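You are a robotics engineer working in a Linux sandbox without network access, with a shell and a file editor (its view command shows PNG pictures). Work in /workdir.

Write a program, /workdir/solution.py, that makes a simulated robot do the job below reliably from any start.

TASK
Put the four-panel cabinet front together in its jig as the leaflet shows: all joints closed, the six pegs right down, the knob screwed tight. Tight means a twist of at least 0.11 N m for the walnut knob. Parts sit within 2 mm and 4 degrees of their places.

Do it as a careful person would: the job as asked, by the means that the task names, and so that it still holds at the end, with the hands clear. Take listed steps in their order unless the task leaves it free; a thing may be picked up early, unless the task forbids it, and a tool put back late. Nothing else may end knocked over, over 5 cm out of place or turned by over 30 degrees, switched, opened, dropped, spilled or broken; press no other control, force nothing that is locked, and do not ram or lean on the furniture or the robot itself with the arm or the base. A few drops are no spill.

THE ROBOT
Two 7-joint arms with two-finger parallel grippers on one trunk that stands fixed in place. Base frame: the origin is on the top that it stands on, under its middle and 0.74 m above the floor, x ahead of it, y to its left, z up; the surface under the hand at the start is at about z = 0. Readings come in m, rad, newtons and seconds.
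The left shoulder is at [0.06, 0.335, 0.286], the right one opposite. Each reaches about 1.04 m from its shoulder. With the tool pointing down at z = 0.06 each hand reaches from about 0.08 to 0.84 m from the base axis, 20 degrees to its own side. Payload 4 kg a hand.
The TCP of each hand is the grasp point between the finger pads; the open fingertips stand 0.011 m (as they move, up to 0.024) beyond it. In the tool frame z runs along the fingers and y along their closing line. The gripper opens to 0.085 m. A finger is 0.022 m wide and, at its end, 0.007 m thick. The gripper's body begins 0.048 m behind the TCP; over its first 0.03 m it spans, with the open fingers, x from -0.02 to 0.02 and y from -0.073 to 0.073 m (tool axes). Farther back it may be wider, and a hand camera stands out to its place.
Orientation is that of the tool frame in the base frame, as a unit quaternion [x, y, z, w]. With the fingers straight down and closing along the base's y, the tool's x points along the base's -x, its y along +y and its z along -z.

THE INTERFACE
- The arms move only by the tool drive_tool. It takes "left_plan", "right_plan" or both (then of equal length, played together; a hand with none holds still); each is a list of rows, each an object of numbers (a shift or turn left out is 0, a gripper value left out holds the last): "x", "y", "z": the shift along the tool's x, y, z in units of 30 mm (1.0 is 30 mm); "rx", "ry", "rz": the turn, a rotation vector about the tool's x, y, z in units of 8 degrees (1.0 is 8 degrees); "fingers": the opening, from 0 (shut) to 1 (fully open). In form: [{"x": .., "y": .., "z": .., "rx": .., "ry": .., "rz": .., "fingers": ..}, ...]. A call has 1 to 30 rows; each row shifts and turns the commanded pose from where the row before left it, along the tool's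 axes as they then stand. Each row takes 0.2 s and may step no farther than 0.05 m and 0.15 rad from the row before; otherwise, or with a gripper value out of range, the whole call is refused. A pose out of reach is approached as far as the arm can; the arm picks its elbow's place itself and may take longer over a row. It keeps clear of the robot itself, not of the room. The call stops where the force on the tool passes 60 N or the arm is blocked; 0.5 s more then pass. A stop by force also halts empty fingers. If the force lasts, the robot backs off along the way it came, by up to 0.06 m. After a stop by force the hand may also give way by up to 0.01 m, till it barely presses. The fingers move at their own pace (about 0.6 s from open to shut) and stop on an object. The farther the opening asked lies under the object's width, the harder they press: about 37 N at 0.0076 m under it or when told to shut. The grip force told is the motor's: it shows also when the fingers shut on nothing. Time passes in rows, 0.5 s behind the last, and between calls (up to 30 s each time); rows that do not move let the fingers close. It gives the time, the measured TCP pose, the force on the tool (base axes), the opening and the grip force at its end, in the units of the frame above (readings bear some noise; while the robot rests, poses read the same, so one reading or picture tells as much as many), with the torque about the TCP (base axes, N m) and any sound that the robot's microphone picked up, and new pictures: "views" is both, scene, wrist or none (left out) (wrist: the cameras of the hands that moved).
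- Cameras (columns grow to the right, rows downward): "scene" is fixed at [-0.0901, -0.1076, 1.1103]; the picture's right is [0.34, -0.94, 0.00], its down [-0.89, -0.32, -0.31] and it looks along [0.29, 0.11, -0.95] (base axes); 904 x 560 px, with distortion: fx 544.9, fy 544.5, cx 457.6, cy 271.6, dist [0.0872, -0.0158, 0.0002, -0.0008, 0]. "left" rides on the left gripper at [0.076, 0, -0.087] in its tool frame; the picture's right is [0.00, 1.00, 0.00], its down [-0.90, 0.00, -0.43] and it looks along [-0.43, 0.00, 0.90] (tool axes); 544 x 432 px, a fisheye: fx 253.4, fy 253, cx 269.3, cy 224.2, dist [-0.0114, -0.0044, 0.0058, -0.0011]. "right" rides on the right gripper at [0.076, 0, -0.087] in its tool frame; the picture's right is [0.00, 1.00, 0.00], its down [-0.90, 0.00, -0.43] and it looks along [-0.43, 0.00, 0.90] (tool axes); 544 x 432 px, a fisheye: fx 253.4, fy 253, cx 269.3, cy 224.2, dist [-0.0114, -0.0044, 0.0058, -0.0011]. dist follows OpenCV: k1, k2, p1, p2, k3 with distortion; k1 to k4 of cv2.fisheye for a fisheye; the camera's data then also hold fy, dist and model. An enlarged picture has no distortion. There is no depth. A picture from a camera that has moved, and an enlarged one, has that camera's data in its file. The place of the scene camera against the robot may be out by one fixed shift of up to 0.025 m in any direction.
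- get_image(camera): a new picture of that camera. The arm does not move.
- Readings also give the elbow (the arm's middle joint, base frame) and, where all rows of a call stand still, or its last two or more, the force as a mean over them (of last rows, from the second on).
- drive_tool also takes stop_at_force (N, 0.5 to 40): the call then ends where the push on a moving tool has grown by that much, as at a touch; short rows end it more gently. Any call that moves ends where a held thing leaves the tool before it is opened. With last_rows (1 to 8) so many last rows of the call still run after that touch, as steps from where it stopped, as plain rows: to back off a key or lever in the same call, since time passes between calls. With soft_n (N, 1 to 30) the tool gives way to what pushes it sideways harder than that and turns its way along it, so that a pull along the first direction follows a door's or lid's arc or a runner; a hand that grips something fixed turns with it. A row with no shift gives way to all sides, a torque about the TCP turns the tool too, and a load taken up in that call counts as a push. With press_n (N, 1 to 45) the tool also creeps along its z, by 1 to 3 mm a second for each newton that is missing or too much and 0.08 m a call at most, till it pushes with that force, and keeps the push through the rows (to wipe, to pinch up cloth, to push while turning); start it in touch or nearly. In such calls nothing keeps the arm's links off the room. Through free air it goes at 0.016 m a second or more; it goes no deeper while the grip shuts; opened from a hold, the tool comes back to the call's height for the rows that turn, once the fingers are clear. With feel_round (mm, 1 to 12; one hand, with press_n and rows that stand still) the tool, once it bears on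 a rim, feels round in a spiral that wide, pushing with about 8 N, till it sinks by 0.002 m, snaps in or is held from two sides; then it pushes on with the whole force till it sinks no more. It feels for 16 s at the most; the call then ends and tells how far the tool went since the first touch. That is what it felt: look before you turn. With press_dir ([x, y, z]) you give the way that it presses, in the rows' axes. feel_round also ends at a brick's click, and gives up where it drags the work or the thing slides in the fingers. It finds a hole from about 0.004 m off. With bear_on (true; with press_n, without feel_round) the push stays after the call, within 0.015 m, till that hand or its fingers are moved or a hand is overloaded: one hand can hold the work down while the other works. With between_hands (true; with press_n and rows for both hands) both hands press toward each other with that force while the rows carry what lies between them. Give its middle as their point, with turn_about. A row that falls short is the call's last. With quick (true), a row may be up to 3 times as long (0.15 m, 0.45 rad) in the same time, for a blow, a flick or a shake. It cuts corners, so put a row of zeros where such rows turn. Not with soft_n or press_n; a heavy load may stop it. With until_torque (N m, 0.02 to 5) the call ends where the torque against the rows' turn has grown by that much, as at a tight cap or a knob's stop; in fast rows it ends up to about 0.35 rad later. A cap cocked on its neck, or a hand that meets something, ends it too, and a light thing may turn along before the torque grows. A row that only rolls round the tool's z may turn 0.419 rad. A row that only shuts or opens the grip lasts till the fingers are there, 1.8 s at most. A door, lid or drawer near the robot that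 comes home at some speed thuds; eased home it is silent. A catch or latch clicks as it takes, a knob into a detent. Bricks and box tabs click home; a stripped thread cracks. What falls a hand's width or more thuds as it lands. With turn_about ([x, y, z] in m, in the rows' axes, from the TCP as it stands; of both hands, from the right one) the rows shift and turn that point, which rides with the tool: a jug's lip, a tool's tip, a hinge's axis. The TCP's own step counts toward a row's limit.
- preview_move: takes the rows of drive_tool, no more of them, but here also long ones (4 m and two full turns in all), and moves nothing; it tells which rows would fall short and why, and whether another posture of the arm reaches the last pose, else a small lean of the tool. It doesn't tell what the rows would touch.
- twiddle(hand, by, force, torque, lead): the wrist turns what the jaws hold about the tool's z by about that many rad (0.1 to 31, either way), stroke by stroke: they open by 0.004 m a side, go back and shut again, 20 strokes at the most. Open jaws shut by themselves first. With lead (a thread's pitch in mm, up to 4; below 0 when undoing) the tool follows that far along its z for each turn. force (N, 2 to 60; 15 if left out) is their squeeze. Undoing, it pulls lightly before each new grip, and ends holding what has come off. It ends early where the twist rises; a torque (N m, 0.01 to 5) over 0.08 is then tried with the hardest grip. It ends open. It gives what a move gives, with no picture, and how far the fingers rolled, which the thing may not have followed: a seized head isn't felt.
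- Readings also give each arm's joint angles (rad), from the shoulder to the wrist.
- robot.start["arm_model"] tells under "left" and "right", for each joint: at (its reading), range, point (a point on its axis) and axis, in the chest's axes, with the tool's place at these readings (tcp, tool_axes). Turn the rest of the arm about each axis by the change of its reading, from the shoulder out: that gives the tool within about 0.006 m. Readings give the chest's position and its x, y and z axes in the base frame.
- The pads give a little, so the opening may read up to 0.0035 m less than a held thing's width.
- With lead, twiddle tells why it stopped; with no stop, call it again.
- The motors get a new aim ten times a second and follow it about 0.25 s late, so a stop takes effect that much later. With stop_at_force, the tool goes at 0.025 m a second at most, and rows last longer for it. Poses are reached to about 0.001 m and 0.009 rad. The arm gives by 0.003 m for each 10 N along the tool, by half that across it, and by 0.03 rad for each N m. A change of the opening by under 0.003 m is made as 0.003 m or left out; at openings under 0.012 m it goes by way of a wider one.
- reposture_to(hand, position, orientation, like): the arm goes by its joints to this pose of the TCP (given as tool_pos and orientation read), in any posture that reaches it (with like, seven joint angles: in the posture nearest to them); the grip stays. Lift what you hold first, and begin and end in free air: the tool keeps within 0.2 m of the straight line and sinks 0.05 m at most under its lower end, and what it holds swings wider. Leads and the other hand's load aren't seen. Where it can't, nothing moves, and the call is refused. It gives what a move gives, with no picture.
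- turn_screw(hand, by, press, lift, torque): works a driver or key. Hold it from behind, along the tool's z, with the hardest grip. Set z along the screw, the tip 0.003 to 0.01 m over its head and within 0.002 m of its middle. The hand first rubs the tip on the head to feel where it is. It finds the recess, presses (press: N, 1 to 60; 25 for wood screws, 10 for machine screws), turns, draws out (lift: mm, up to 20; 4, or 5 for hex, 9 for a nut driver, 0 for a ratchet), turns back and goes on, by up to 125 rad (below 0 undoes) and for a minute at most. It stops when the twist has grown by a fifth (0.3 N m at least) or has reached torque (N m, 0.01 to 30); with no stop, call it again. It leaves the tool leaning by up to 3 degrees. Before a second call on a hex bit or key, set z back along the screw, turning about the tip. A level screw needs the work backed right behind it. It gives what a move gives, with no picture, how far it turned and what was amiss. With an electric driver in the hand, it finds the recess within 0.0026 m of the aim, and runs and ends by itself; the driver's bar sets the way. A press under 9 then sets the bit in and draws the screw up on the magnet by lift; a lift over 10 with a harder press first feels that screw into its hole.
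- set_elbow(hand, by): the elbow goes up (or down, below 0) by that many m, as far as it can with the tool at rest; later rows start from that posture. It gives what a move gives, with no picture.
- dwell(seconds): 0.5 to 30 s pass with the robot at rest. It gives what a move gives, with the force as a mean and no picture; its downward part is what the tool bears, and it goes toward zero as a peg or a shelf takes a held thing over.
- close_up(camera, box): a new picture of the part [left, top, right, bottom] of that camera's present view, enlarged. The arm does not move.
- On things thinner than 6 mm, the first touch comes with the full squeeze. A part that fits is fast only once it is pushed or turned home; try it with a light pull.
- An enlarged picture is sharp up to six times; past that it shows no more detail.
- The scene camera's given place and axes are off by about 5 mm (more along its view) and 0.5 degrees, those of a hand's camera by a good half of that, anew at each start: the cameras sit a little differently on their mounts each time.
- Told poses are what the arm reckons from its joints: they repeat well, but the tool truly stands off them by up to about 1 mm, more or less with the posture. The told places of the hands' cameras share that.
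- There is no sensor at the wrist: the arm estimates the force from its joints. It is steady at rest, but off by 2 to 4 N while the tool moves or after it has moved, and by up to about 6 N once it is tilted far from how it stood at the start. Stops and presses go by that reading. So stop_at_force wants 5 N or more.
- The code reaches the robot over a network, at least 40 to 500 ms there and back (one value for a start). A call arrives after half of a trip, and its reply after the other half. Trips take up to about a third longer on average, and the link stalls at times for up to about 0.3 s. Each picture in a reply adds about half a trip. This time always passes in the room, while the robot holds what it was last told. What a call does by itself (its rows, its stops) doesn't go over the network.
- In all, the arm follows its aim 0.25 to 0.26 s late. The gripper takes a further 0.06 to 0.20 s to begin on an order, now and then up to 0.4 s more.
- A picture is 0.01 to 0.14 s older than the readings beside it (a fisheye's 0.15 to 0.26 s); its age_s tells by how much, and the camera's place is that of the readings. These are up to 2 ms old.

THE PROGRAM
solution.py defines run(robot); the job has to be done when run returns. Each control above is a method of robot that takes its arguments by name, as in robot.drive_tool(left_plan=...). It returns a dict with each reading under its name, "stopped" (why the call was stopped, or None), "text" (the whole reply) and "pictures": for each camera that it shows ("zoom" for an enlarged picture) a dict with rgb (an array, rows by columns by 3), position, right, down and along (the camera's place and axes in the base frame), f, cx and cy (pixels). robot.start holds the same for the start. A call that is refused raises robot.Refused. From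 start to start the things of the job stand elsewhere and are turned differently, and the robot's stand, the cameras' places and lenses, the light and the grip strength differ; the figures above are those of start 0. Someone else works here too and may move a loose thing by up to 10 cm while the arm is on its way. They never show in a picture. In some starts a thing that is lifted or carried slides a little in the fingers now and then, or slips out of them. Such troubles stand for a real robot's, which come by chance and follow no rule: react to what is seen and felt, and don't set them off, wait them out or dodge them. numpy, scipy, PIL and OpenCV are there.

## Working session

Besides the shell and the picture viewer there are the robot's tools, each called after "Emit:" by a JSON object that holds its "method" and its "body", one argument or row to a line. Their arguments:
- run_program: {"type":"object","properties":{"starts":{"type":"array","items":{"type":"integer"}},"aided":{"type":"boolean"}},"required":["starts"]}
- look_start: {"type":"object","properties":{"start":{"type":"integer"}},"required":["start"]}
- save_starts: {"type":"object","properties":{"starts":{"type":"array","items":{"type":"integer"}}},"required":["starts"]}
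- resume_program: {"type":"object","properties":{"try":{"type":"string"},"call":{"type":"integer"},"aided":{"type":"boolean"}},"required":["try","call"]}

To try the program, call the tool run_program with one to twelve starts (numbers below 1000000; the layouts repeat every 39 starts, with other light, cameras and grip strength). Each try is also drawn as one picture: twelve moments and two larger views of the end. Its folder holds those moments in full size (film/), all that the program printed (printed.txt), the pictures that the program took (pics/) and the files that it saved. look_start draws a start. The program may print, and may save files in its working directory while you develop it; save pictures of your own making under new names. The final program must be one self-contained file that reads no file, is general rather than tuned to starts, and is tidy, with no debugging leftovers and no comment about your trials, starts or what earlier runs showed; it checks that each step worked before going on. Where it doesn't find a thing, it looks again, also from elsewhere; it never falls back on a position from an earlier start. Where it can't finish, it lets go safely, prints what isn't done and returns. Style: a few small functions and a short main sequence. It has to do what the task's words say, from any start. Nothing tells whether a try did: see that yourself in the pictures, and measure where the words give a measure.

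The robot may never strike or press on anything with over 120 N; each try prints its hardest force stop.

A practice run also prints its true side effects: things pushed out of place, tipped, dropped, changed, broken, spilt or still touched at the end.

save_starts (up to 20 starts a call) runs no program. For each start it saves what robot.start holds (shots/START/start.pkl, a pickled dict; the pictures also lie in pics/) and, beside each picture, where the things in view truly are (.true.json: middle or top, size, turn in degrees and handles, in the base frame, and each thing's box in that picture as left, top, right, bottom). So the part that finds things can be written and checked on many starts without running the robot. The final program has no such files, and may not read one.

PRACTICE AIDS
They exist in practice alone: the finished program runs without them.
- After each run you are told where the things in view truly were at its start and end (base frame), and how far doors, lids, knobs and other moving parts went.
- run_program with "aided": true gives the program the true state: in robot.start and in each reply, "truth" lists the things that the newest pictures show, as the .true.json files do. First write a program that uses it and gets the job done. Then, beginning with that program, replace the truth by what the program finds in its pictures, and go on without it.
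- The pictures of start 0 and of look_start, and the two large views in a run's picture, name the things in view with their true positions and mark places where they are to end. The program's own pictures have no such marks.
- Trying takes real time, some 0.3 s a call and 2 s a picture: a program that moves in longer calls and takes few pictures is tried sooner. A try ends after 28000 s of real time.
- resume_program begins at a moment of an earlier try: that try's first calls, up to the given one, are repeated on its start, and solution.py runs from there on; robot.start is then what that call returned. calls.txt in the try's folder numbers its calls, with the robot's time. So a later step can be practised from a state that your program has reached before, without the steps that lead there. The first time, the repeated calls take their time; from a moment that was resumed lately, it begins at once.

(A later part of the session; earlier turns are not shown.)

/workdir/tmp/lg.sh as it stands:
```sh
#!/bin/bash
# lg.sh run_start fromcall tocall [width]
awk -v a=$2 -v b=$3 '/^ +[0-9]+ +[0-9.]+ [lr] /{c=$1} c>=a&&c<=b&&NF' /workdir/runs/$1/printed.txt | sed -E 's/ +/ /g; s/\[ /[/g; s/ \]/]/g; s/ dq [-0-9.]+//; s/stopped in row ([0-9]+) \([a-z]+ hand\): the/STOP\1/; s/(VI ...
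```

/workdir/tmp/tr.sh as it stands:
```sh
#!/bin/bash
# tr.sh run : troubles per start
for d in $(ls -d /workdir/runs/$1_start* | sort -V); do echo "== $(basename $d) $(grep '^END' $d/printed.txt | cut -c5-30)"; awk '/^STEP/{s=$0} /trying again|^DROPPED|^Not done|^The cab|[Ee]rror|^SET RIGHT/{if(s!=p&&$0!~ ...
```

Emit:
{"method": "run_program", "body": {
  "starts": [412,457,462,465,470,471,472,474,478,484,491,498],
  "aided": true
}}

```text
start 412: the program ran to its end; ended at 1085 s after 459 calls; force stops 0; side effects: none; picture: runs/027_start412/film.png
truly, at the start (base frame, m): plain stile middle [0.506, -0.213, 0.01], turned -88.0 degrees; knob stile middle [0.115, 0.063, 0.014], turned -83.0 degrees; end rail middle [0.308, 0.059, 0.01], turned -79.0 degrees; double-grooved rail middle [0.339, 0.237, 0.01], turned 0.0 degrees; end rail middle [0.234, 0.28, 0.01], turned -30.0 degrees; muntin bar middle [0.398, -0.425, 0.01], turned -95.0 degrees; raised panel middle [0.33, -0.423, 0.01], turned -94.0 degrees; raised panel middle [0.214, -0.447, 0.01], turned -111.0 degrees; muntin bar middle [0.47, -0.685, 0.01], turned -131.0 degrees; raised panel middle [0.39, -0.566, 0.01], turned -98.0 degrees; raised panel middle [0.284, -0.58, 0.01], turned -114.0 degrees; draw peg middle [0.472, -0.409, 0.029], turned -86.0 degrees; draw peg middle [0.475, -0.444, 0.029], turned -86.0 degrees; draw peg middle [0.477, -0.479, 0.029], turned -86.0 degrees; draw peg middle [0.48, -0.514, 0.029], turned -86.0 degrees; draw peg middle [0.483, -0.548, 0.029], turned -86.0 degrees
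truly, at the end (base frame, m): plain stile middle [0.422, -0.198, 0.022], turned -90.0 degrees; knob stile middle [0.285, -0.198, 0.026], turned 90.0 degrees; end rail middle [0.353, -0.084, 0.022], turned -90.0 degrees; double-grooved rail middle [0.353, -0.198, 0.022], turned -90.0 degrees; end rail middle [0.353, -0.312, 0.022], turned 90.0 degrees; muntin bar middle [0.353, -0.141, 0.022], turned 90.0 degrees; raised panel middle [0.321, -0.141, 0.022], turned 90.0 degrees; raised panel middle [0.321, -0.254, 0.022], turned 90.0 degrees; muntin bar middle [0.353, -0.255, 0.022], turned -90.0 degrees; raised panel middle [0.384, -0.141, 0.022], turned 90.0 degrees; raised panel middle [0.384, -0.255, 0.022], turned -90.0 degrees; draw peg middle [0.417, -0.312, 0.035], turned -79.0 degrees; draw peg middle [0.416, -0.199, 0.035], turned -34.0 degrees; draw peg middle [0.416, -0.085, 0.035], turned -34.0 degrees; draw peg middle [0.29, -0.084, 0.035], turned 10.0 degrees; draw peg middle [0.29, -0.198, 0.035], turned -34.0 degrees

start 457: the program ran to its end; ended at 1045 s after 457 calls; force stops 0; side effects: none; picture: runs/027_start457/film.png
truly, at the start (base frame, m): plain stile middle [0.176, 0.184, 0.01], turned -158.0 degrees; knob stile middle [0.409, 0.286, 0.014], turned -2.0 degrees; end rail middle [0.524, 0.473, 0.01], turned -139.0 degrees; double-grooved rail middle [0.384, 0.349, 0.01], turned -86.0 degrees; end rail middle [0.178, 0.393, 0.01], turned -178.0 degrees; muntin bar middle [0.591, -0.312, 0.01], turned 71.0 degrees; raised panel middle [0.354, -0.248, 0.01], turned -67.0 degrees; raised panel middle [0.155, -0.164, 0.01], turned -68.0 degrees; muntin bar middle [0.307, -0.512, 0.01], turned -88.0 degrees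; raised panel middle [0.36, -0.366, 0.01], turned -88.0 degrees; raised panel middle [0.217, -0.362, 0.01], turned -83.0 degrees; draw peg middle [0.461, -0.199, 0.029], turned -83.0 degrees; draw peg middle [0.465, -0.233, 0.029], turned -83.0 degrees; draw peg middle [0.469, -0.268, 0.029], turned -83.0 degrees; draw peg middle [0.473, -0.303, 0.029], turned -83.0 degrees; draw peg middle [0.477, -0.338, 0.029], turned -83.0 degrees
truly, at the end (base frame, m): plain stile middle [0.422, 0.002, 0.022], turned -90.0 degrees; knob stile middle [0.285, 0.001, 0.026], turned 90.0 degrees; end rail middle [0.354, 0.115, 0.022], turned -90.0 degrees; double-grooved rail middle [0.353, 0.002, 0.022], turned -90.0 degrees; end rail middle [0.353, -0.112, 0.022], turned 90.0 degrees; muntin bar middle [0.353, -0.055, 0.022], turned -90.0 degrees; raised panel middle [0.384, -0.055, 0.022], turned 90.0 degrees; raised panel middle [0.321, 0.058, 0.022], turned -90.0 degrees; muntin bar middle [0.353, 0.058, 0.022], turned -90.0 degrees; raised panel middle [0.385, 0.059, 0.022], turned 90.0 degrees; raised panel middle [0.321, -0.056, 0.022], turned -90.0 degrees; draw peg middle [0.417, -0.112, 0.035], turned -56.0 degrees; draw peg middle [0.417, 0.002, 0.035], turned -57.0 degrees; draw peg middle [0.417, 0.116, 0.035], turned -30.0 degrees; draw peg middle [0.291, 0.115, 0.035], turned -34.0 degrees; draw peg middle [0.291, 0.001, 0.035], turned -34.0 degrees

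start 462: the program ran to its end; ended at 1067 s after 479 calls; force stops 0; side effects: none; picture: runs/027_start462/film.png
truly, at the start (base frame, m): plain stile middle [0.385, 0.193, 0.01], turned -11.0 degrees; knob stile middle [0.445, 0.274, 0.014], turned -177.0 degrees; end rail middle [0.211, 0.476, 0.01], turned -147.0 degrees; double-grooved rail middle [0.469, 0.397, 0.01], turned -94.0 degrees; end rail middle [0.339, 0.461, 0.01], turned -9.0 degrees; muntin bar middle [0.221, -0.502, 0.01], turned -18.0 degrees; raised panel middle [0.348, -0.228, 0.01], turned -96.0 degrees; raised panel middle [0.147, -0.215, 0.01], turned -68.0 degrees; muntin bar middle [0.453, -0.517, 0.01], turned -132.0 degrees; raised panel middle [0.373, -0.37, 0.01], turned -89.0 degrees; raised panel middle [0.261, -0.327, 0.01], turned -73.0 degrees; draw peg middle [0.454, -0.235, 0.029], turned -88.0 degrees; draw peg middle [0.456, -0.27, 0.029], turned -88.0 degrees; draw peg middle [0.457, -0.305, 0.029], turned -88.0 degrees; draw peg middle [0.458, -0.34, 0.029], turned -88.0 degrees; draw peg middle [0.46, -0.375, 0.029], turned -88.0 degrees
truly, at the end (base frame, m): plain stile middle [0.422, 0.002, 0.022], turned -90.0 degrees; knob stile middle [0.285, 0.002, 0.026], turned 90.0 degrees; end rail middle [0.353, -0.112, 0.022], turned 90.0 degrees; double-grooved rail middle [0.353, 0.002, 0.022], turned -90.0 degrees; end rail middle [0.353, 0.116, 0.022], turned -90.0 degrees; muntin bar middle [0.353, -0.055, 0.022], turned 90.0 degrees; raised panel middle [0.385, 0.059, 0.022], turned -90.0 degrees; raised panel middle [0.321, -0.055, 0.022], turned -90.0 degrees; muntin bar middle [0.354, 0.059, 0.022], turned -90.0 degrees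; raised panel middle [0.385, -0.055, 0.022], turned 90.0 degrees; raised panel middle [0.322, 0.059, 0.022], turned -90.0 degrees; draw peg middle [0.417, -0.112, 0.035], turned -56.0 degrees; draw peg middle [0.417, 0.002, 0.035], turned -33.0 degrees; draw peg middle [0.416, 0.116, 0.035], turned -34.0 degrees; draw peg middle [0.29, 0.116, 0.035], turned 11.0 degrees; draw peg middle [0.29, 0.002, 0.035], turned -32.0 degrees

start 465: the program ran to its end; ended at 1233 s after 556 calls; force stops 0; side effects: none; picture: runs/027_start465/film.png
truly, at the start (base frame, m): plain stile middle [0.151, 0.227, 0.01], turned -1.0 degrees; knob stile middle [0.506, 0.097, 0.014], turned -85.0 degrees; end rail middle [0.198, 0.455, 0.01], turned 80.0 degrees; double-grooved rail middle [0.519, 0.421, 0.01], turned -175.0 degrees; end rail middle [0.381, 0.259, 0.01], turned 117.0 degrees; muntin bar middle [0.215, -0.441, 0.01], turned 172.0 degrees; raised panel middle [0.348, -0.253, 0.01], turned -95.0 degrees; raised panel middle [0.166, -0.168, 0.01], turned -64.0 degrees; muntin bar middle [0.454, -0.434, 0.01], turned -124.0 degrees; raised panel middle [0.354, -0.366, 0.01], turned -92.0 degrees; raised panel middle [0.152, -0.359, 0.01], turned -94.0 degrees; draw peg middle [0.505, -0.131, 0.029], turned -111.0 degrees; draw peg middle [0.492, -0.163, 0.029], turned -111.0 degrees; draw peg middle [0.479, -0.196, 0.029], turned -111.0 degrees; draw peg middle [0.466, -0.229, 0.029], turned -111.0 degrees; draw peg middle [0.454, -0.261, 0.029], turned -111.0 degrees
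truly, at the end (base frame, m): plain stile middle [0.422, 0.002, 0.022], turned -90.0 degrees; knob stile middle [0.285, 0.003, 0.026], turned 90.0 degrees; end rail middle [0.353, -0.112, 0.022], turned 90.0 degrees; double-grooved rail middle [0.353, 0.002, 0.022], turned 90.0 degrees; end rail middle [0.354, 0.116, 0.022], turned -90.0 degrees; muntin bar middle [0.353, -0.055, 0.022], turned -90.0 degrees; raised panel middle [0.384, 0.059, 0.022], turned -90.0 degrees; raised panel middle [0.321, 0.059, 0.022], turned -90.0 degrees; muntin bar middle [0.353, 0.059, 0.022], turned -90.0 degrees; raised panel middle [0.384, -0.055, 0.022], turned 90.0 degrees; raised panel middle [0.321, -0.055, 0.022], turned -90.0 degrees; draw peg middle [0.416, -0.112, 0.035], turned -123.0 degrees; draw peg middle [0.416, 0.002, 0.035], turned -102.0 degrees; draw peg middle [0.416, 0.116, 0.035], turned -56.0 degrees; draw peg middle [0.291, 0.117, 0.035], turned -56.0 degrees; draw peg middle [0.29, 0.003, 0.035], turned -56.0 degrees

start 470: the program ran to its end; ended at 1118 s after 477 calls; force stops 0; side effects: none; picture: runs/027_start470/film.png
truly, at the start (base frame, m): plain stile middle [0.187, 0.135, 0.01], turned -163.0 degrees; knob stile middle [0.504, 0.203, 0.014], turned -179.0 degrees; end rail middle [0.485, 0.325, 0.01], turned -152.0 degrees; double-grooved rail middle [0.426, 0.141, 0.01], turned -99.0 degrees; end rail middle [0.251, 0.321, 0.01], turned -12.0 degrees; muntin bar middle [0.487, -0.605, 0.01], turned -96.0 degrees; raised panel middle [0.326, -0.323, 0.01], turned -87.0 degrees; raised panel middle [0.207, -0.341, 0.01], turned -68.0 degrees; muntin bar middle [0.22, -0.562, 0.01], turned 24.0 degrees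; raised panel middle [0.333, -0.455, 0.01], turned -87.0 degrees; raised panel middle [0.228, -0.466, 0.01], turned -98.0 degrees; draw peg middle [0.409, -0.329, 0.029], turned -90.0 degrees; draw peg middle [0.409, -0.364, 0.029], turned -90.0 degrees; draw peg middle [0.409, -0.399, 0.029], turned -90.0 degrees; draw peg middle [0.409, -0.434, 0.029], turned -90.0 degrees; draw peg middle [0.409, -0.469, 0.029], turned -90.0 degrees
truly, at the end (base frame, m): plain stile middle [0.422, -0.098, 0.022], turned -90.0 degrees; knob stile middle [0.285, -0.099, 0.026], turned 90.0 degrees; end rail middle [0.353, 0.016, 0.022], turned -90.0 degrees; double-grooved rail middle [0.353, -0.098, 0.022], turned -90.0 degrees; end rail middle [0.353, -0.213, 0.022], turned 90.0 degrees; muntin bar middle [0.353, -0.155, 0.022], turned -90.0 degrees; raised panel middle [0.384, -0.155, 0.022], turned 90.0 degrees; raised panel middle [0.321, -0.155, 0.022], turned 90.0 degrees; muntin bar middle [0.353, -0.041, 0.022], turned 90.0 degrees; raised panel middle [0.384, -0.041, 0.022], turned 90.0 degrees; raised panel middle [0.321, -0.042, 0.022], turned 90.0 degrees; draw peg middle [0.417, -0.212, 0.035], turned -56.0 degrees; draw peg middle [0.416, -0.098, 0.035], turned -57.0 degrees; draw peg middle [0.416, 0.015, 0.035], turned -56.0 degrees; draw peg middle [0.291, 0.016, 0.035], turned -11.0 degrees; draw peg middle [0.29, -0.099, 0.035], turned -9.0 degrees

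start 471: the program ran to its end; ended at 640 s after 274 calls; force stops 0; side effects: none; picture: runs/027_start471/film.png
truly, at the start (base frame, m): plain stile middle [0.296, 0.304, 0.01], turned 3.0 degrees; knob stile middle [0.28, 0.365, 0.014], turned 0.0 degrees; end rail middle [0.331, 0.449, 0.01], turned 90.0 degrees; double-grooved rail middle [0.496, 0.572, 0.01], turned 156.0 degrees; end rail middle [0.197, 0.536, 0.01], turned -166.0 degrees; muntin bar middle [0.135, -0.074, 0.01], turned -109.0 degrees; raised panel middle [0.332, -0.127, 0.01], turned -87.0 degrees; raised panel middle [0.258, -0.132, 0.01], turned -93.0 degrees; muntin bar middle [0.291, -0.415, 0.01], turned 122.0 degrees; raised panel middle [0.336, -0.269, 0.01], turned -89.0 degrees; raised panel middle [0.233, -0.303, 0.01], turned -91.0 degrees; draw peg middle [0.435, -0.155, 0.029], turned -98.0 degrees; draw peg middle [0.431, -0.19, 0.029], turned -98.0 degrees; draw peg middle [0.426, -0.224, 0.029], turned -98.0 degrees; draw peg middle [0.421, -0.259, 0.029], turned -98.0 degrees; draw peg middle [0.416, -0.294, 0.029], turned -98.0 degrees
truly, at the end (base frame, m): plain stile middle [0.422, 0.101, 0.022], turned -90.0 degrees; knob stile middle [0.28, 0.365, 0.014], turned 0.0 degrees; end rail middle [0.353, 0.216, 0.022], turned -91.0 degrees; double-grooved rail middle [0.354, 0.101, 0.022], turned 90.0 degrees; end rail middle [0.353, -0.013, 0.022], turned 90.0 degrees; muntin bar middle [0.354, 0.158, 0.022], turned -91.0 degrees; raised panel middle [0.386, 0.044, 0.022], turned -90.0 degrees; raised panel middle [0.386, 0.159, 0.022], turned -90.0 degrees; muntin bar middle [0.317, -0.363, 0.01], turned 120.0 degrees; raised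 panel middle [0.336, -0.269, 0.01], turned -89.0 degrees; raised panel middle [0.233, -0.303, 0.01], turned -91.0 degrees; draw peg middle [0.435, -0.155, 0.029], turned -98.0 degrees; draw peg middle [0.431, -0.19, 0.029], turned -98.0 degrees; draw peg middle [0.426, -0.224, 0.029], turned -98.0 degrees; draw peg middle [0.421, -0.259, 0.029], turned -98.0 degrees; draw peg middle [0.416, -0.294, 0.029], turned -98.0 degrees

start 472: the program ran to its end; ended at 1204 s after 490 calls; force stops 0; side effects: none; picture: runs/027_start472/film.png
truly, at the start (base frame, m): plain stile middle [0.381, 0.099, 0.01], turned 0.0 degrees; knob stile middle [0.429, 0.177, 0.014], turned -2.0 degrees; end rail middle [0.185, 0.214, 0.01], turned -118.0 degrees; double-grooved rail middle [0.527, 0.316, 0.01], turned -39.0 degrees; end rail middle [0.319, 0.389, 0.01], turned 22.0 degrees; muntin bar middle [0.54, -0.372, 0.01], turned 45.0 degrees; raised panel middle [0.338, -0.342, 0.01], turned -84.0 degrees; raised panel middle [0.202, -0.345, 0.01], turned -97.0 degrees; muntin bar middle [0.509, -0.595, 0.01], turned -25.0 degrees; raised panel middle [0.337, -0.463, 0.01], turned -90.0 degrees; raised panel middle [0.183, -0.478, 0.01], turned -95.0 degrees; draw peg middle [0.427, -0.317, 0.029], turned -92.0 degrees; draw peg middle [0.426, -0.352, 0.029], turned -92.0 degrees; draw peg middle [0.425, -0.387, 0.029], turned -92.0 degrees; draw peg middle [0.424, -0.422, 0.029], turned -92.0 degrees; draw peg middle [0.423, -0.457, 0.029], turned -92.0 degrees
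truly, at the end (base frame, m): plain stile middle [0.422, -0.098, 0.022], turned -90.0 degrees; knob stile middle [0.285, -0.098, 0.026], turned 90.0 degrees; end rail middle [0.353, -0.212, 0.022], turned 90.0 degrees; double-grooved rail middle [0.353, -0.098, 0.022], turned -90.0 degrees; end rail middle [0.353, 0.016, 0.022], turned -90.0 degrees; muntin bar middle [0.353, -0.155, 0.022], turned -90.0 degrees; raised panel middle [0.384, -0.155, 0.022], turned 90.0 degrees; raised panel middle [0.321, -0.154, 0.022], turned -90.0 degrees; muntin bar middle [0.353, -0.041, 0.022], turned 90.0 degrees; raised panel middle [0.384, -0.041, 0.022], turned 90.0 degrees; raised panel middle [0.321, -0.041, 0.022], turned 90.0 degrees; draw peg middle [0.416, -0.212, 0.035], turned -57.0 degrees; draw peg middle [0.416, -0.098, 0.035], turned -57.0 degrees; draw peg middle [0.416, 0.015, 0.035], turned -56.0 degrees; draw peg middle [0.291, 0.016, 0.035], turned -34.0 degrees; draw peg middle [0.291, -0.098, 0.035], turned -11.0 degrees

start 474: the program ran to its end; ended at 1222 s after 500 calls; force stops 0; side effects: none; picture: runs/027_start474/film.png
truly, at the start (base frame, m): plain stile middle [0.361, 0.236, 0.01], turned 9.0 degrees; knob stile middle [0.295, 0.329, 0.014], turned 2.0 degrees; end rail middle [0.251, 0.504, 0.01], turned 102.0 degrees; double-grooved rail middle [0.552, 0.403, 0.01], turned 162.0 degrees; end rail middle [0.222, 0.421, 0.01], turned -74.0 degrees; muntin bar middle [0.404, -0.258, 0.01], turned -86.0 degrees; raised panel middle [0.343, -0.246, 0.01], turned -92.0 degrees; raised panel middle [0.166, -0.248, 0.01], turned -119.0 degrees; muntin bar middle [0.597, -0.394, 0.01], turned -111.0 degrees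; raised panel middle [0.337, -0.356, 0.01], turned -90.0 degrees; raised panel middle [0.205, -0.393, 0.01], turned -94.0 degrees; draw peg middle [0.455, -0.213, 0.029], turned -90.0 degrees; draw peg middle [0.455, -0.248, 0.029], turned -90.0 degrees; draw peg middle [0.455, -0.283, 0.029], turned -90.0 degrees; draw peg middle [0.455, -0.318, 0.029], turned -90.0 degrees; draw peg middle [0.455, -0.353, 0.029], turned -90.0 degrees
truly, at the end (base frame, m): plain stile middle [0.422, 0.002, 0.022], turned -90.0 degrees; knob stile middle [0.285, 0.002, 0.026], turned 90.0 degrees; end rail middle [0.354, 0.116, 0.022], turned -90.0 degrees; double-grooved rail middle [0.353, 0.002, 0.022], turned 90.0 degrees; end rail middle [0.353, -0.112, 0.022], turned 90.0 degrees; muntin bar middle [0.353, 0.059, 0.022], turned -90.0 degrees; raised panel middle [0.384, 0.059, 0.022], turned -90.0 degrees; raised panel middle [0.321, 0.058, 0.022], turned -90.0 degrees; muntin bar middle [0.353, -0.055, 0.022], turned 90.0 degrees; raised panel middle [0.384, -0.055, 0.022], turned 90.0 degrees; raised panel middle [0.321, -0.055, 0.022], turned -90.0 degrees; draw peg middle [0.416, -0.112, 0.035], turned -101.0 degrees; draw peg middle [0.416, 0.002, 0.035], turned -56.0 degrees; draw peg middle [0.417, 0.116, 0.035], turned -34.0 degrees; draw peg middle [0.291, 0.116, 0.035], turned -34.0 degrees; draw peg middle [0.291, 0.002, 0.035], turned -32.0 degrees

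start 478: the program ran to its end; ended at 1117 s after 491 calls; force stops 0; side effects: none; picture: runs/027_start478/film.png
truly, at the start (base frame, m): plain stile middle [0.372, 0.206, 0.01], turned -2.0 degrees; knob stile middle [0.374, 0.273, 0.014], turned -3.0 degrees; end rail middle [0.088, 0.186, 0.01], turned -176.0 degrees; double-grooved rail middle [0.214, 0.448, 0.01], turned -11.0 degrees; end rail middle [0.646, 0.379, 0.01], turned 118.0 degrees; muntin bar middle [0.183, -0.23, 0.01], turned -100.0 degrees; raised panel middle [0.389, -0.234, 0.01], turned -72.0 degrees; raised panel middle [0.278, -0.238, 0.01], turned -99.0 degrees; muntin bar middle [0.422, -0.352, 0.01], turned -89.0 degrees; raised panel middle [0.346, -0.355, 0.01], turned -91.0 degrees; raised panel middle [0.24, -0.366, 0.01], turned -102.0 degrees; draw peg middle [0.496, -0.165, 0.029], turned -97.0 degrees; draw peg middle [0.492, -0.2, 0.029], turned -97.0 degrees; draw peg middle [0.488, -0.234, 0.029], turned -97.0 degrees; draw peg middle [0.483, -0.269, 0.029], turned -97.0 degrees; draw peg middle [0.479, -0.304, 0.029], turned -97.0 degrees
truly, at the end (base frame, m): plain stile middle [0.422, 0.002, 0.022], turned -90.0 degrees; knob stile middle [0.285, 0.002, 0.026], turned 90.0 degrees; end rail middle [0.354, 0.116, 0.022], turned -90.0 degrees; double-grooved rail middle [0.353, 0.002, 0.022], turned -90.0 degrees; end rail middle [0.353, -0.112, 0.022], turned 90.0 degrees; muntin bar middle [0.353, -0.055, 0.022], turned -90.0 degrees; raised panel middle [0.384, -0.055, 0.022], turned 90.0 degrees; raised panel middle [0.321, 0.059, 0.022], turned -90.0 degrees; muntin bar middle [0.353, 0.059, 0.022], turned 90.0 degrees; raised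 panel middle [0.384, 0.059, 0.022], turned 90.0 degrees; raised panel middle [0.321, -0.055, 0.022], turned -90.0 degrees; draw peg middle [0.416, -0.112, 0.035], turned -101.0 degrees; draw peg middle [0.416, 0.002, 0.035], turned -101.0 degrees; draw peg middle [0.416, 0.116, 0.035], turned -57.0 degrees; draw peg middle [0.291, 0.116, 0.035], turned -57.0 degrees; draw peg middle [0.291, 0.001, 0.035], turned -32.0 degrees

start 484: the program ran to its end; ended at 1249 s after 478 calls; force stops 0; side effects: none; picture: runs/027_start484/film.png
truly, at the start (base frame, m): plain stile middle [0.374, 0.014, 0.01], turned -2.0 degrees; knob stile middle [0.372, 0.189, 0.014], turned -103.0 degrees; end rail middle [0.129, -0.061, 0.01], turned 126.0 degrees; double-grooved rail middle [0.607, 0.172, 0.01], turned 129.0 degrees; end rail middle [0.167, 0.2, 0.01], turned 103.0 degrees; muntin bar middle [0.219, -0.649, 0.01], turned -10.0 degrees; raised panel middle [0.331, -0.444, 0.01], turned -80.0 degrees; raised panel middle [0.173, -0.42, 0.01], turned -120.0 degrees; muntin bar middle [0.575, -0.489, 0.01], turned 55.0 degrees; raised panel middle [0.337, -0.563, 0.01], turned -90.0 degrees; raised panel middle [0.232, -0.549, 0.01], turned -90.0 degrees; draw peg middle [0.451, -0.443, 0.029], turned -103.0 degrees; draw peg middle [0.444, -0.477, 0.029], turned -103.0 degrees; draw peg middle [0.436, -0.511, 0.029], turned -103.0 degrees; draw peg middle [0.429, -0.546, 0.029], turned -103.0 degrees; draw peg middle [0.421, -0.58, 0.029], turned -103.0 degrees
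truly, at the end (base frame, m): plain stile middle [0.422, -0.198, 0.022], turned -90.0 degrees; knob stile middle [0.285, -0.198, 0.026], turned 90.0 degrees; end rail middle [0.353, -0.084, 0.022], turned -90.0 degrees; double-grooved rail middle [0.353, -0.198, 0.022], turned 90.0 degrees; end rail middle [0.353, -0.312, 0.022], turned 90.0 degrees; muntin bar middle [0.353, -0.141, 0.022], turned 90.0 degrees; raised panel middle [0.321, -0.141, 0.022], turned 90.0 degrees; raised panel middle [0.321, -0.255, 0.022], turned -90.0 degrees; muntin bar middle [0.353, -0.255, 0.022], turned -90.0 degrees; raised panel middle [0.384, -0.255, 0.022], turned -90.0 degrees; raised panel middle [0.385, -0.141, 0.022], turned 89.0 degrees; draw peg middle [0.416, -0.312, 0.035], turned -101.0 degrees; draw peg middle [0.417, -0.198, 0.035], turned -60.0 degrees; draw peg middle [0.416, -0.084, 0.035], turned -56.0 degrees; draw peg middle [0.29, -0.084, 0.035], turned -11.0 degrees; draw peg middle [0.29, -0.198, 0.035], turned -34.0 degrees

start 491: the program ran to its end; ended at 1072 s after 471 calls; force stops 0; side effects: none; picture: runs/027_start491/film.png
truly, at the start (base frame, m): plain stile middle [0.37, 0.207, 0.01], turned -6.0 degrees; knob stile middle [0.397, 0.285, 0.014], turned 1.0 degrees; end rail middle [0.225, 0.413, 0.01], turned -8.0 degrees; double-grooved rail middle [0.651, 0.356, 0.01], turned -52.0 degrees; end rail middle [0.375, 0.487, 0.01], turned 58.0 degrees; muntin bar middle [0.408, -0.265, 0.01], turned -93.0 degrees; raised panel middle [0.343, -0.24, 0.01], turned -81.0 degrees; raised panel middle [0.162, -0.236, 0.01], turned -121.0 degrees; muntin bar middle [0.534, -0.477, 0.01], turned 155.0 degrees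; raised panel middle [0.333, -0.366, 0.01], turned -103.0 degrees; raised panel middle [0.206, -0.37, 0.01], turned -94.0 degrees; draw peg middle [0.484, -0.229, 0.029], turned -89.0 degrees; draw peg middle [0.485, -0.264, 0.029], turned -89.0 degrees; draw peg middle [0.485, -0.299, 0.029], turned -89.0 degrees; draw peg middle [0.486, -0.334, 0.029], turned -89.0 degrees; draw peg middle [0.487, -0.369, 0.029], turned -89.0 degrees
truly, at the end (base frame, m): plain stile middle [0.422, 0.002, 0.022], turned -90.0 degrees; knob stile middle [0.285, 0.002, 0.026], turned 90.0 degrees; end rail middle [0.353, -0.112, 0.022], turned 90.0 degrees; double-grooved rail middle [0.353, 0.002, 0.022], turned -90.0 degrees; end rail middle [0.354, 0.116, 0.022], turned -90.0 degrees; muntin bar middle [0.353, 0.059, 0.022], turned -90.0 degrees; raised panel middle [0.384, 0.059, 0.022], turned -90.0 degrees; raised panel middle [0.321, 0.058, 0.022], turned -90.0 degrees; muntin bar middle [0.353, -0.055, 0.022], turned -90.0 degrees; raised panel middle [0.384, -0.055, 0.022], turned -90.0 degrees; raised panel middle [0.321, -0.056, 0.022], turned -90.0 degrees; draw peg middle [0.417, -0.112, 0.035], turned -56.0 degrees; draw peg middle [0.416, 0.002, 0.035], turned -56.0 degrees; draw peg middle [0.416, 0.116, 0.035], turned -33.0 degrees; draw peg middle [0.291, 0.116, 0.035], turned -33.0 degrees; draw peg middle [0.291, 0.002, 0.035], turned -33.0 degrees

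start 498: the program ran to its end; ended at 1124 s after 499 calls; force stops 0; side effects: none; picture: runs/027_start498/film.png
truly, at the start (base frame, m): plain stile middle [0.415, 0.198, 0.01], turned 1.0 degrees; knob stile middle [0.35, 0.273, 0.014], turned 2.0 degrees; end rail middle [0.27, 0.348, 0.01], turned 76.0 degrees; double-grooved rail middle [0.652, 0.344, 0.01], turned -158.0 degrees; end rail middle [0.269, 0.503, 0.01], turned 151.0 degrees; muntin bar middle [0.214, -0.479, 0.01], turned 160.0 degrees; raised panel middle [0.345, -0.238, 0.01], turned -101.0 degrees; raised panel middle [0.256, -0.237, 0.01], turned -95.0 degrees; muntin bar middle [0.138, -0.101, 0.01], turned -24.0 degrees; raised panel middle [0.335, -0.372, 0.01], turned -91.0 degrees; raised panel middle [0.162, -0.37, 0.01], turned -97.0 degrees; draw peg middle [0.461, -0.242, 0.029], turned -101.0 degrees; draw peg middle [0.455, -0.276, 0.029], turned -101.0 degrees; draw peg middle [0.448, -0.31, 0.029], turned -101.0 degrees; draw peg middle [0.441, -0.345, 0.029], turned -101.0 degrees; draw peg middle [0.434, -0.379, 0.029], turned -101.0 degrees
truly, at the end (base frame, m): plain stile middle [0.422, 0.002, 0.022], turned -90.0 degrees; knob stile middle [0.285, 0.003, 0.026], turned 90.0 degrees; end rail middle [0.353, -0.112, 0.022], turned 90.0 degrees; double-grooved rail middle [0.353, 0.002, 0.022], turned -90.0 degrees; end rail middle [0.354, 0.116, 0.022], turned -90.0 degrees; muntin bar middle [0.353, 0.059, 0.022], turned -90.0 degrees; raised panel middle [0.384, 0.059, 0.022], turned -90.0 degrees; raised panel middle [0.321, 0.059, 0.022], turned -90.0 degrees; muntin bar middle [0.353, -0.055, 0.022], turned -90.0 degrees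; raised panel middle [0.384, -0.055, 0.022], turned 90.0 degrees; raised panel middle [0.321, -0.055, 0.022], turned -90.0 degrees; draw peg middle [0.417, -0.112, 0.035], turned -79.0 degrees; draw peg middle [0.416, 0.002, 0.035], turned -79.0 degrees; draw peg middle [0.417, 0.116, 0.035], turned -34.0 degrees; draw peg middle [0.291, 0.117, 0.035], turned -33.0 degrees; draw peg middle [0.29, 0.003, 0.035], turned -33.0 degrees
```

```bash
cd /workdir; tmp/tr.sh 027; wc -l src/*.py; ls
```

```text
== 027_start412 clock 1085.2 calls 459 cpu
    The cabinet front is together.
== 027_start457 clock 1044.9 calls 457 cpu
    The cabinet front is together.
== 027_start462 clock 1066.6 calls 479 cpu
 [install call 223 clock 441.0 muntin -57]
    the muntin slipped out of the fingers
 [install call 285 clock 549.6 panel -57]
    the panel or something else was in the way of the fingers
    The cabinet front is together.
== 027_start465 clock 1233.3 calls 556 cpu
 [install call 106 clock 196.3 end rail 114]
    the end rail slipped out of the fingers
    SET RIGHT rail
 [install call 175 clock 327.9 panel 57]
    the panel slipped out of the fingers
 [install call 287 clock 536.1 panel 57]
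    the panel slipped out of the fingers
    SET RIGHT panel
    the panel slipped out of the fingers
 [install call 361 clock 689.6 panel -57]
    the panel had to be drawn clear
    The cabinet front is together.
== 027_start470 clock 1118.2 calls 477 cpu
 [install call 126 clock 236.9 end rail -114]
    the end rail was not between the fingers
    The cabinet front is together.
== 027_start471 clock 639.5 calls 274 cpu 
 [install call 61 clock 105.8 plain stile 0]
    the plain stile slipped out of the fingers
 [install call 247 clock 451.7 muntin -57]
    the muntin was not between the fingers
    the left arm has no clear way
    the muntin is not where it was thought to be
    the left arm has no clear way
    the muntin was not between the fingers
    the left arm has no clear way
    the muntin was not between the fingers
    the left arm has no clear way
    the muntin was not between the fingers
    the left arm has no clear way
    the muntin was not between the fingers
    Not done, because the left arm has no clear way. Not fitted: knob stile, muntin, panel, panel, knob, peg, peg,
== 027_start472 clock 1204.3 calls 490 cpu
 [install call 48 clock 98.7 plain stile 0]
    the plain stile slipped out of the fingers
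 [install call 139 clock 289.4 end rail -114]
    the end rail was not between the fingers
    The cabinet front is together.
== 027_start474 clock 1221.4 calls 500 cpu
 [install call 87 clock 172.5 middle rail 0]
    the middle rail slipped out of the fingers
 [install call 187 clock 390.7 panel -57]
    the panel slipped out of the fingers
    The cabinet front is together.
== 027_start478 clock 1117.1 calls 491 cpu
 [install call 112 clock 216.5 end rail 114]
    the end rail was not between the fingers
 [install call 149 clock 311.3 end rail -114]
    the end rail had to be drawn clear
    The cabinet front is together.
== 027_start484 clock 1248.7 calls 478 cpu
    The cabinet front is together.
== 027_start491 clock 1072.3 calls 471 cpu
 [install call 86 clock 168.7 middle rail 0]
    the middle rail was not between the fingers
    The cabinet front is together.
== 027_start498 clock 1124.3 calls 499 cpu
 [install call 224 clock 434.8 muntin -57]
    the muntin was not between the fingers
 [install call 283 clock 537.4 panel -57]
    the panel had to be drawn clear
    The cabinet front is together.
  270 src/a_motion.py
  197 src/b_world.py
  120 src/c_view.py
  164 src/d_find.py
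  201 src/e_measure.py
  289 src/f_handle.py
  178 src/f_recover.py
  193 src/g_assemble.py
  101 src/h_fasten.py
   73 src/z_main.py
 1786 total
__pycache__
dev_log.py
dev_r.py
dev_x.py
mk.sh
pics
runs
shots
solution.py
src
start0
tmp
```

```bash
cd /workdir; tmp/lg.sh 027_start471 215 274
```

```text
 215 401.2 l feel feel n35 to [358.8 43.2 36.] err [-0.79 -1.47 0.25] [-3. 0. 1.] w 57.4 F [-0.9 1.1 -1.5] 
 216 403.3 l let_go slide_in n 4 to [358.8 43.2 136.] err [-1.19 -1.57 0.25] [-3. -3. -0.] w 85.1 F [2. 0.8 -1.9] 
SLID panel [47.22 -58.54 12.25]
 217 404.1 l move travel n 1 to [312.3 43.5 139.1] err [-0.46 0.6 0.19] [-0. -3. -1.] w 85.1 F [0.7 0.3 0.2] 
 218 405.6 l come_down push_home n 2 to [312.3 43.5 65.1] err [-0.06 0.2 -0.11] [1. 4. -0.] w 0.0 F [1. 1.6 -0.5] 
 219 407.3 l feel come_down n 6 to [312.3 43.5 39.1] err [-0.26 0.8 -0.41] [-0. -0. 1.] w 0.0 F [0.3 0.8 -2.3] 
 220 411.4 l feel feel n17 to [362. 43.1 39.1] err [-14.54 0.35 -0.01] [0. 11. -6.] w 0.0 F [-1.4 2.5 -1.9] STOP17 force on the tool changed
PUSH panel reached 1.15
 221 412.9 l push_home close_up_ n 5 to [378.2 43.3 139.1] err [-1.29 0.12 1.99] [-1. -13. 7.] w 85.1 F [-0.4 2.6 -3.] 
 VIEW 57 short_of_home
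REAR panel 28.8 1.5 36
 TRUE raised panel [0.386, 0.044, 0.022] -90.0 x-home 1.3
STEP install call 222 clock 412.9 muntin 57
 223 415.3 l move travel n 7 to [130.3 -95.8 127.3] err [-0.07 0.68 -0.92] [6. -1. 0.] w 85.1 F [0. 1.8 -2.3] 
 VIEW 58 check_place
 MEASURE v58 muntin True moved [-3.49 -1.88] -1.8 jig [-175.46 -175.62] 70.6 | muntin bar off [-0.49 0.12] 179.2 z [0.0, 0.02] tilt 0
 225 416.5 l come_down take n 2 to [126. -97.4 53.3] err [0.16 0.71 -0.82] [-0. 7. 0.] w 31.9 F [0.6 1.5 -1.2] 
 226 418.2 l feel come_down n 6 to [126. -97.4 27.3] err [-0.44 0.31 -0.52] [-2. -1. 0.] w 31.9 F [1.2 1.3 0.4] 
 227 419.4 l fingers 0.0 err [-0.24 0.31 -0.32] w 22.0 F [0.9 1.3 0.8] 
 228 421.1 l go bring n 5 to [126. -97.4 127.3] err [-0.24 0.11 -0.02] [-4. -1. 0.] w 22.0 F [1.5 2.4 -0.7] 
 229 423.3 l move travel n 7 to [261.4 132.9 139.3] err [-0.11 0.05 0.29] [6. -0. -4.] w 22.0 F [-0.3 1. -1.6] 
 230 424.6 l go set_down n 4 to [261.4 132.9 61.3] err [-0.11 -0.25 -0.21] [1. -4. -6.] w 22.0 F [0.3 0.5 1.1] 
 231 426.2 l feel set_down n 5 to [261.4 132.9 39.3] err [0.59 -0.25 0.19] [-4. 1. -1.] w 22.0 F [-1.6 1.6 0.7] 
 232 428.3 l let_go set_down n 4 to [261.4 132.9 139.3] err [0.49 -0.05 0.29] [-1. -1. 6.] w 85.1 F [-0.9 2.1 -2.7] 
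 233 429.3 l move travel n 2 to [261.4 137.5 139.5] err [1.05 -0.12 -0.16] [-4. 2. -3.] w 85.1 F [-0.4 0.9 -1.3] 
 VIEW 59 check_place
 MEASURE v59 muntin True moved [-0.21 -0.9] -0.8 jig [-50.21 56.1] 89.2 | muntin bar off [-0.62 -1.04] 179.8 z [0.012, 0.032] tilt 0
 235 430.5 l come_down take n 2 to [261.3 152. 67.1] err [-0.77 0.4 -0.27] [-1. 3. 3.] w 31.5 F [0.3 2.6 -0.2] 
 236 432.3 l feel come_down n 6 to [261.3 152. 41.1] err [0.23 0.1 0.33] [-3. 2. 3.] w 31.5 F [1.1 2.8 0.7] 
 237 433.4 l fingers 0.0 err [0.23 0.2 0.23] w 22.0 F [1. 2.9 0.8] 
 238 437.0 l feel slide_in n15 to [294. 154.7 41.1] err [0.02 -0.27 0.43] [-3. 0. -3.] w 21.7 F [0.2 1. 0.7] 
 239 438.0 l fingers 25.7 err [-0.08 -0.17 0.43] w 25.5 F [1.1 2.5 1.] 
 240 440.7 l feel feel n11 to [325.6 152.5 41.1] err [1.05 0.25 0.13] [-4. -0. -6.] w 25.5 F [-1. 1.7 0.3] 
 241 442.8 l let_go slide_in n 4 to [325.4 137.1 139.5] err [0.05 0.33 0.44] [-1. 2. -3.] w 85.1 F [0.7 1.5 -0.1] 
SLID muntin [15.08 57.14 12.11]
 242 443.8 l move travel n 2 to [295.4 157.6 139.1] err [0.64 -0.02 0.59] [1. -4. -4.] w 85.1 F [1. -0.4 0.7] 
 243 445.3 l come_down push_home n 2 to [295.4 157.6 65.1] err [-0.26 -0.22 0.09] [-0. 0. 4.] w 0.0 F [-1.2 1.9 0.4] 
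 244 447.1 l feel come_down n 6 to [295.4 157.6 39.1] err [-0.26 -0.12 -0.51] [-0. 0. 4.] w 0.0 F [-1.4 0.8 -0.7] 
 245 450.0 l feel feel n12 to [329.8 157.4 39.1] err [0.41 0.22 -0.11] [-3. 0. 4.] w 0.0 F [-1.8 0.3 -1.] 
PUSH muntin reached 0.91
 246 451.7 l push_home close_up_ n 5 to [361.2 157.4 139.1] err [0. 0.3 0.89] [0. 3. -0.] w 85.1 F [-0.8 0. -5.] 
 VIEW 60 short_of_home
REAR muntin 43.4 0.2 36
 TRUE muntin bar [0.354, 0.158, 0.022] -91.0 x-home 1.3
STEP install call 247 clock 451.7 muntin -57
 248 456.3 l move travel n17 to [265.3 -374.7 127.5] err [-0.03 -0.56 0.03] [-6. -2. 2.] w 85.1 F [0.3 0.7 -1.3] 
 VIEW 61 check_place
 MEASURE v61 muntin True moved [1.05 -2.77] 1.0 jig [-18.52 -517.42] 121.4 | muntin bar off [-1.95 -1.77] -1.0 z [0.0, 0.02] tilt 0
 250 457.6 l come_down take n 2 to [273.6 -391.1 55.1] err [0.57 0.4 -0.19] [3. -1. 0.] w 32.7 F [0.9 3.3 -1.] 
 251 459.4 l feel come_down n 6 to [273.6 -391.1 29.1] err [0.37 0.3 -0.19] [2. 1. 0.] w 32.7 F [0.7 0.3 -0.5] 
 252 460.5 l fingers 0.0 err [0.37 0.2 -0.29] w 0.0 F [0.8 0.2 -0.5] 
 253 462.2 l let_go clear_han n 4 to [265.7 -377.9 127.5] err [0.19 0.21 -0.27] [4. 0. -2.] w 85.1 F [-0.6 2. -1.6] 
the muntin was not between the fingers; trying again
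the left arm has no clear way; trying again
 VIEW 62 check_place
 MEASURE v62 muntin False moved [0. 0.] 0.0 jig [-18.52 -517.42] 121.4 | muntin bar off [-27.95 -53.77] 1.0 z [0.0, 0.02] tilt 0
the muntin is not where it was thought to be; trying again
the left arm has no clear way; trying again
 VIEW 63 check_place
 MEASURE v63 muntin False moved [0. 0.] 0.0 jig [-18.52 -517.42] 121.4 | muntin bar off [-27.95 -53.77] 1.0 z [0.0, 0.02] tilt 0
 256 524.0 l come_down take n 2 to [273.6 -391.1 55.1] err [0.37 -0.2 -0.19] [-5. -2. -1.] w 44.5 F [-1.2 -0.3 -0.7] 
 257 525.8 l feel come_down n 6 to [273.6 -391.1 29.1] err [0.47 0.1 -0.79] [6. 1. 0.] w 44.1 F [0.4 2.6 0.5] 
 258 527.0 l fingers 0.0 err [0.67 0.1 0.01] w 0.0 F [-0.3 -1.1 -1.] 
 259 529.0 l let_go clear_han n 4 to [265.7 -377.9 127.5] err [0.49 -0.19 -0.07] [2. -3. -0.] w 85.1 F [-0.1 -0.1 -1.1] 
the muntin was not between the fingers; trying again
the left arm has no clear way; trying again
 VIEW 64 check_place
 MEASURE v64 muntin False moved [0. 0.] 0.0 jig [-18.52 -517.42] 121.4 | muntin bar off [-27.95 -53.77] 1.0 z [0.0, 0.02] tilt 0
 261 560.7 l come_down take n 2 to [273.6 -391.1 55.1] err [0.47 -0.2 -0.59] [4. 5. -0.] w 44.5 F [-1. 0.8 -0.9] 
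 262 562.5 l feel come_down n 6 to [273.6 -391.1 29.1] err [-0.13 0.3 -0.59] [4. 5. -0.] w 44.5 F [0.1 1.2 -0.1] 
 263 563.7 l fingers 0.0 err [0.07 -0.4 0.21] w 0.0 F [0.9 1.7 1.3] 
 264 565.8 l let_go clear_han n 4 to [265.7 -377.9 127.5] err [0.19 0.31 -0.17] [-2. 3. -0.] w 84.7 F [-2.6 1.8 -1.1] 
the muntin was not between the fingers; trying again
the left arm has no clear way; trying again
 VIEW 65 check_place
 MEASURE v65 muntin False moved [0. 0.] 0.0 jig [-18.52 -517.42] 121.4 | muntin bar off [-27.95 -53.77] 1.0 z [0.0, 0.02] tilt 0
 266 597.5 l come_down take n 2 to [273.6 -391.1 55.1] err [0.27 -0. -0.29] [3. -2. -1.] w 43.7 F [0.2 0.2 -1.] 
 267 599.2 l feel come_down n 6 to [273.6 -391.1 29.1] err [0.37 0.5 -0.29] [3. -2. -1.] w 43.7 F [-2.1 1. 0.2] 
 268 600.6 l fingers 0.0 err [0.27 -0. 0.31] w 0.0 F [-0.1 -0.6 -1.] 
 269 602.7 l let_go clear_han n 4 to [265.7 -377.9 127.5] err [-0.11 0.41 0.33] [2. 1. -3.] w 85.1 F [-0.5 2.4 -0.8] 
the muntin was not between the fingers; trying again
the left arm has no clear way; trying again
 VIEW 66 check_place
 MEASURE v66 muntin False moved [0. 0.] 0.0 jig [-18.52 -517.42] 121.4 | muntin bar off [-27.95 -53.77] 1.0 z [0.0, 0.02] tilt 0
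 271 634.4 l come_down take n 2 to [273.6 -391.1 55.1] err [-0.33 0.2 -0.09] [-4. -0. -1.] w 44.1 F [1.2 -0.2 -0.1] 
 272 636.3 l feel come_down n 6 to [273.6 -391.1 29.1] err [0.17 -0.2 0.21] [-4. -0. -1.] w 44.1 F [-1.2 0.6 -1.3] 
 273 637.5 l fingers 0.0 err [0.17 -0.3 0.41] w 0.0 F [-1.3 0.6 -1.3] 
 274 639.5 l let_go clear_han n 4 to [265.7 -377.9 127.5] err [0.29 0.01 0.83] [-3. -3. -1.] w 84.7 F [1.7 2.3 1.6] 
the muntin was not between the fingers; trying again
Not done, because the left arm has no clear way. Not fitted: knob stile, muntin, panel, panel, knob, peg, peg, peg, peg, peg, peg.
END clock 639.5 calls 274 cpu 426.243238169
```

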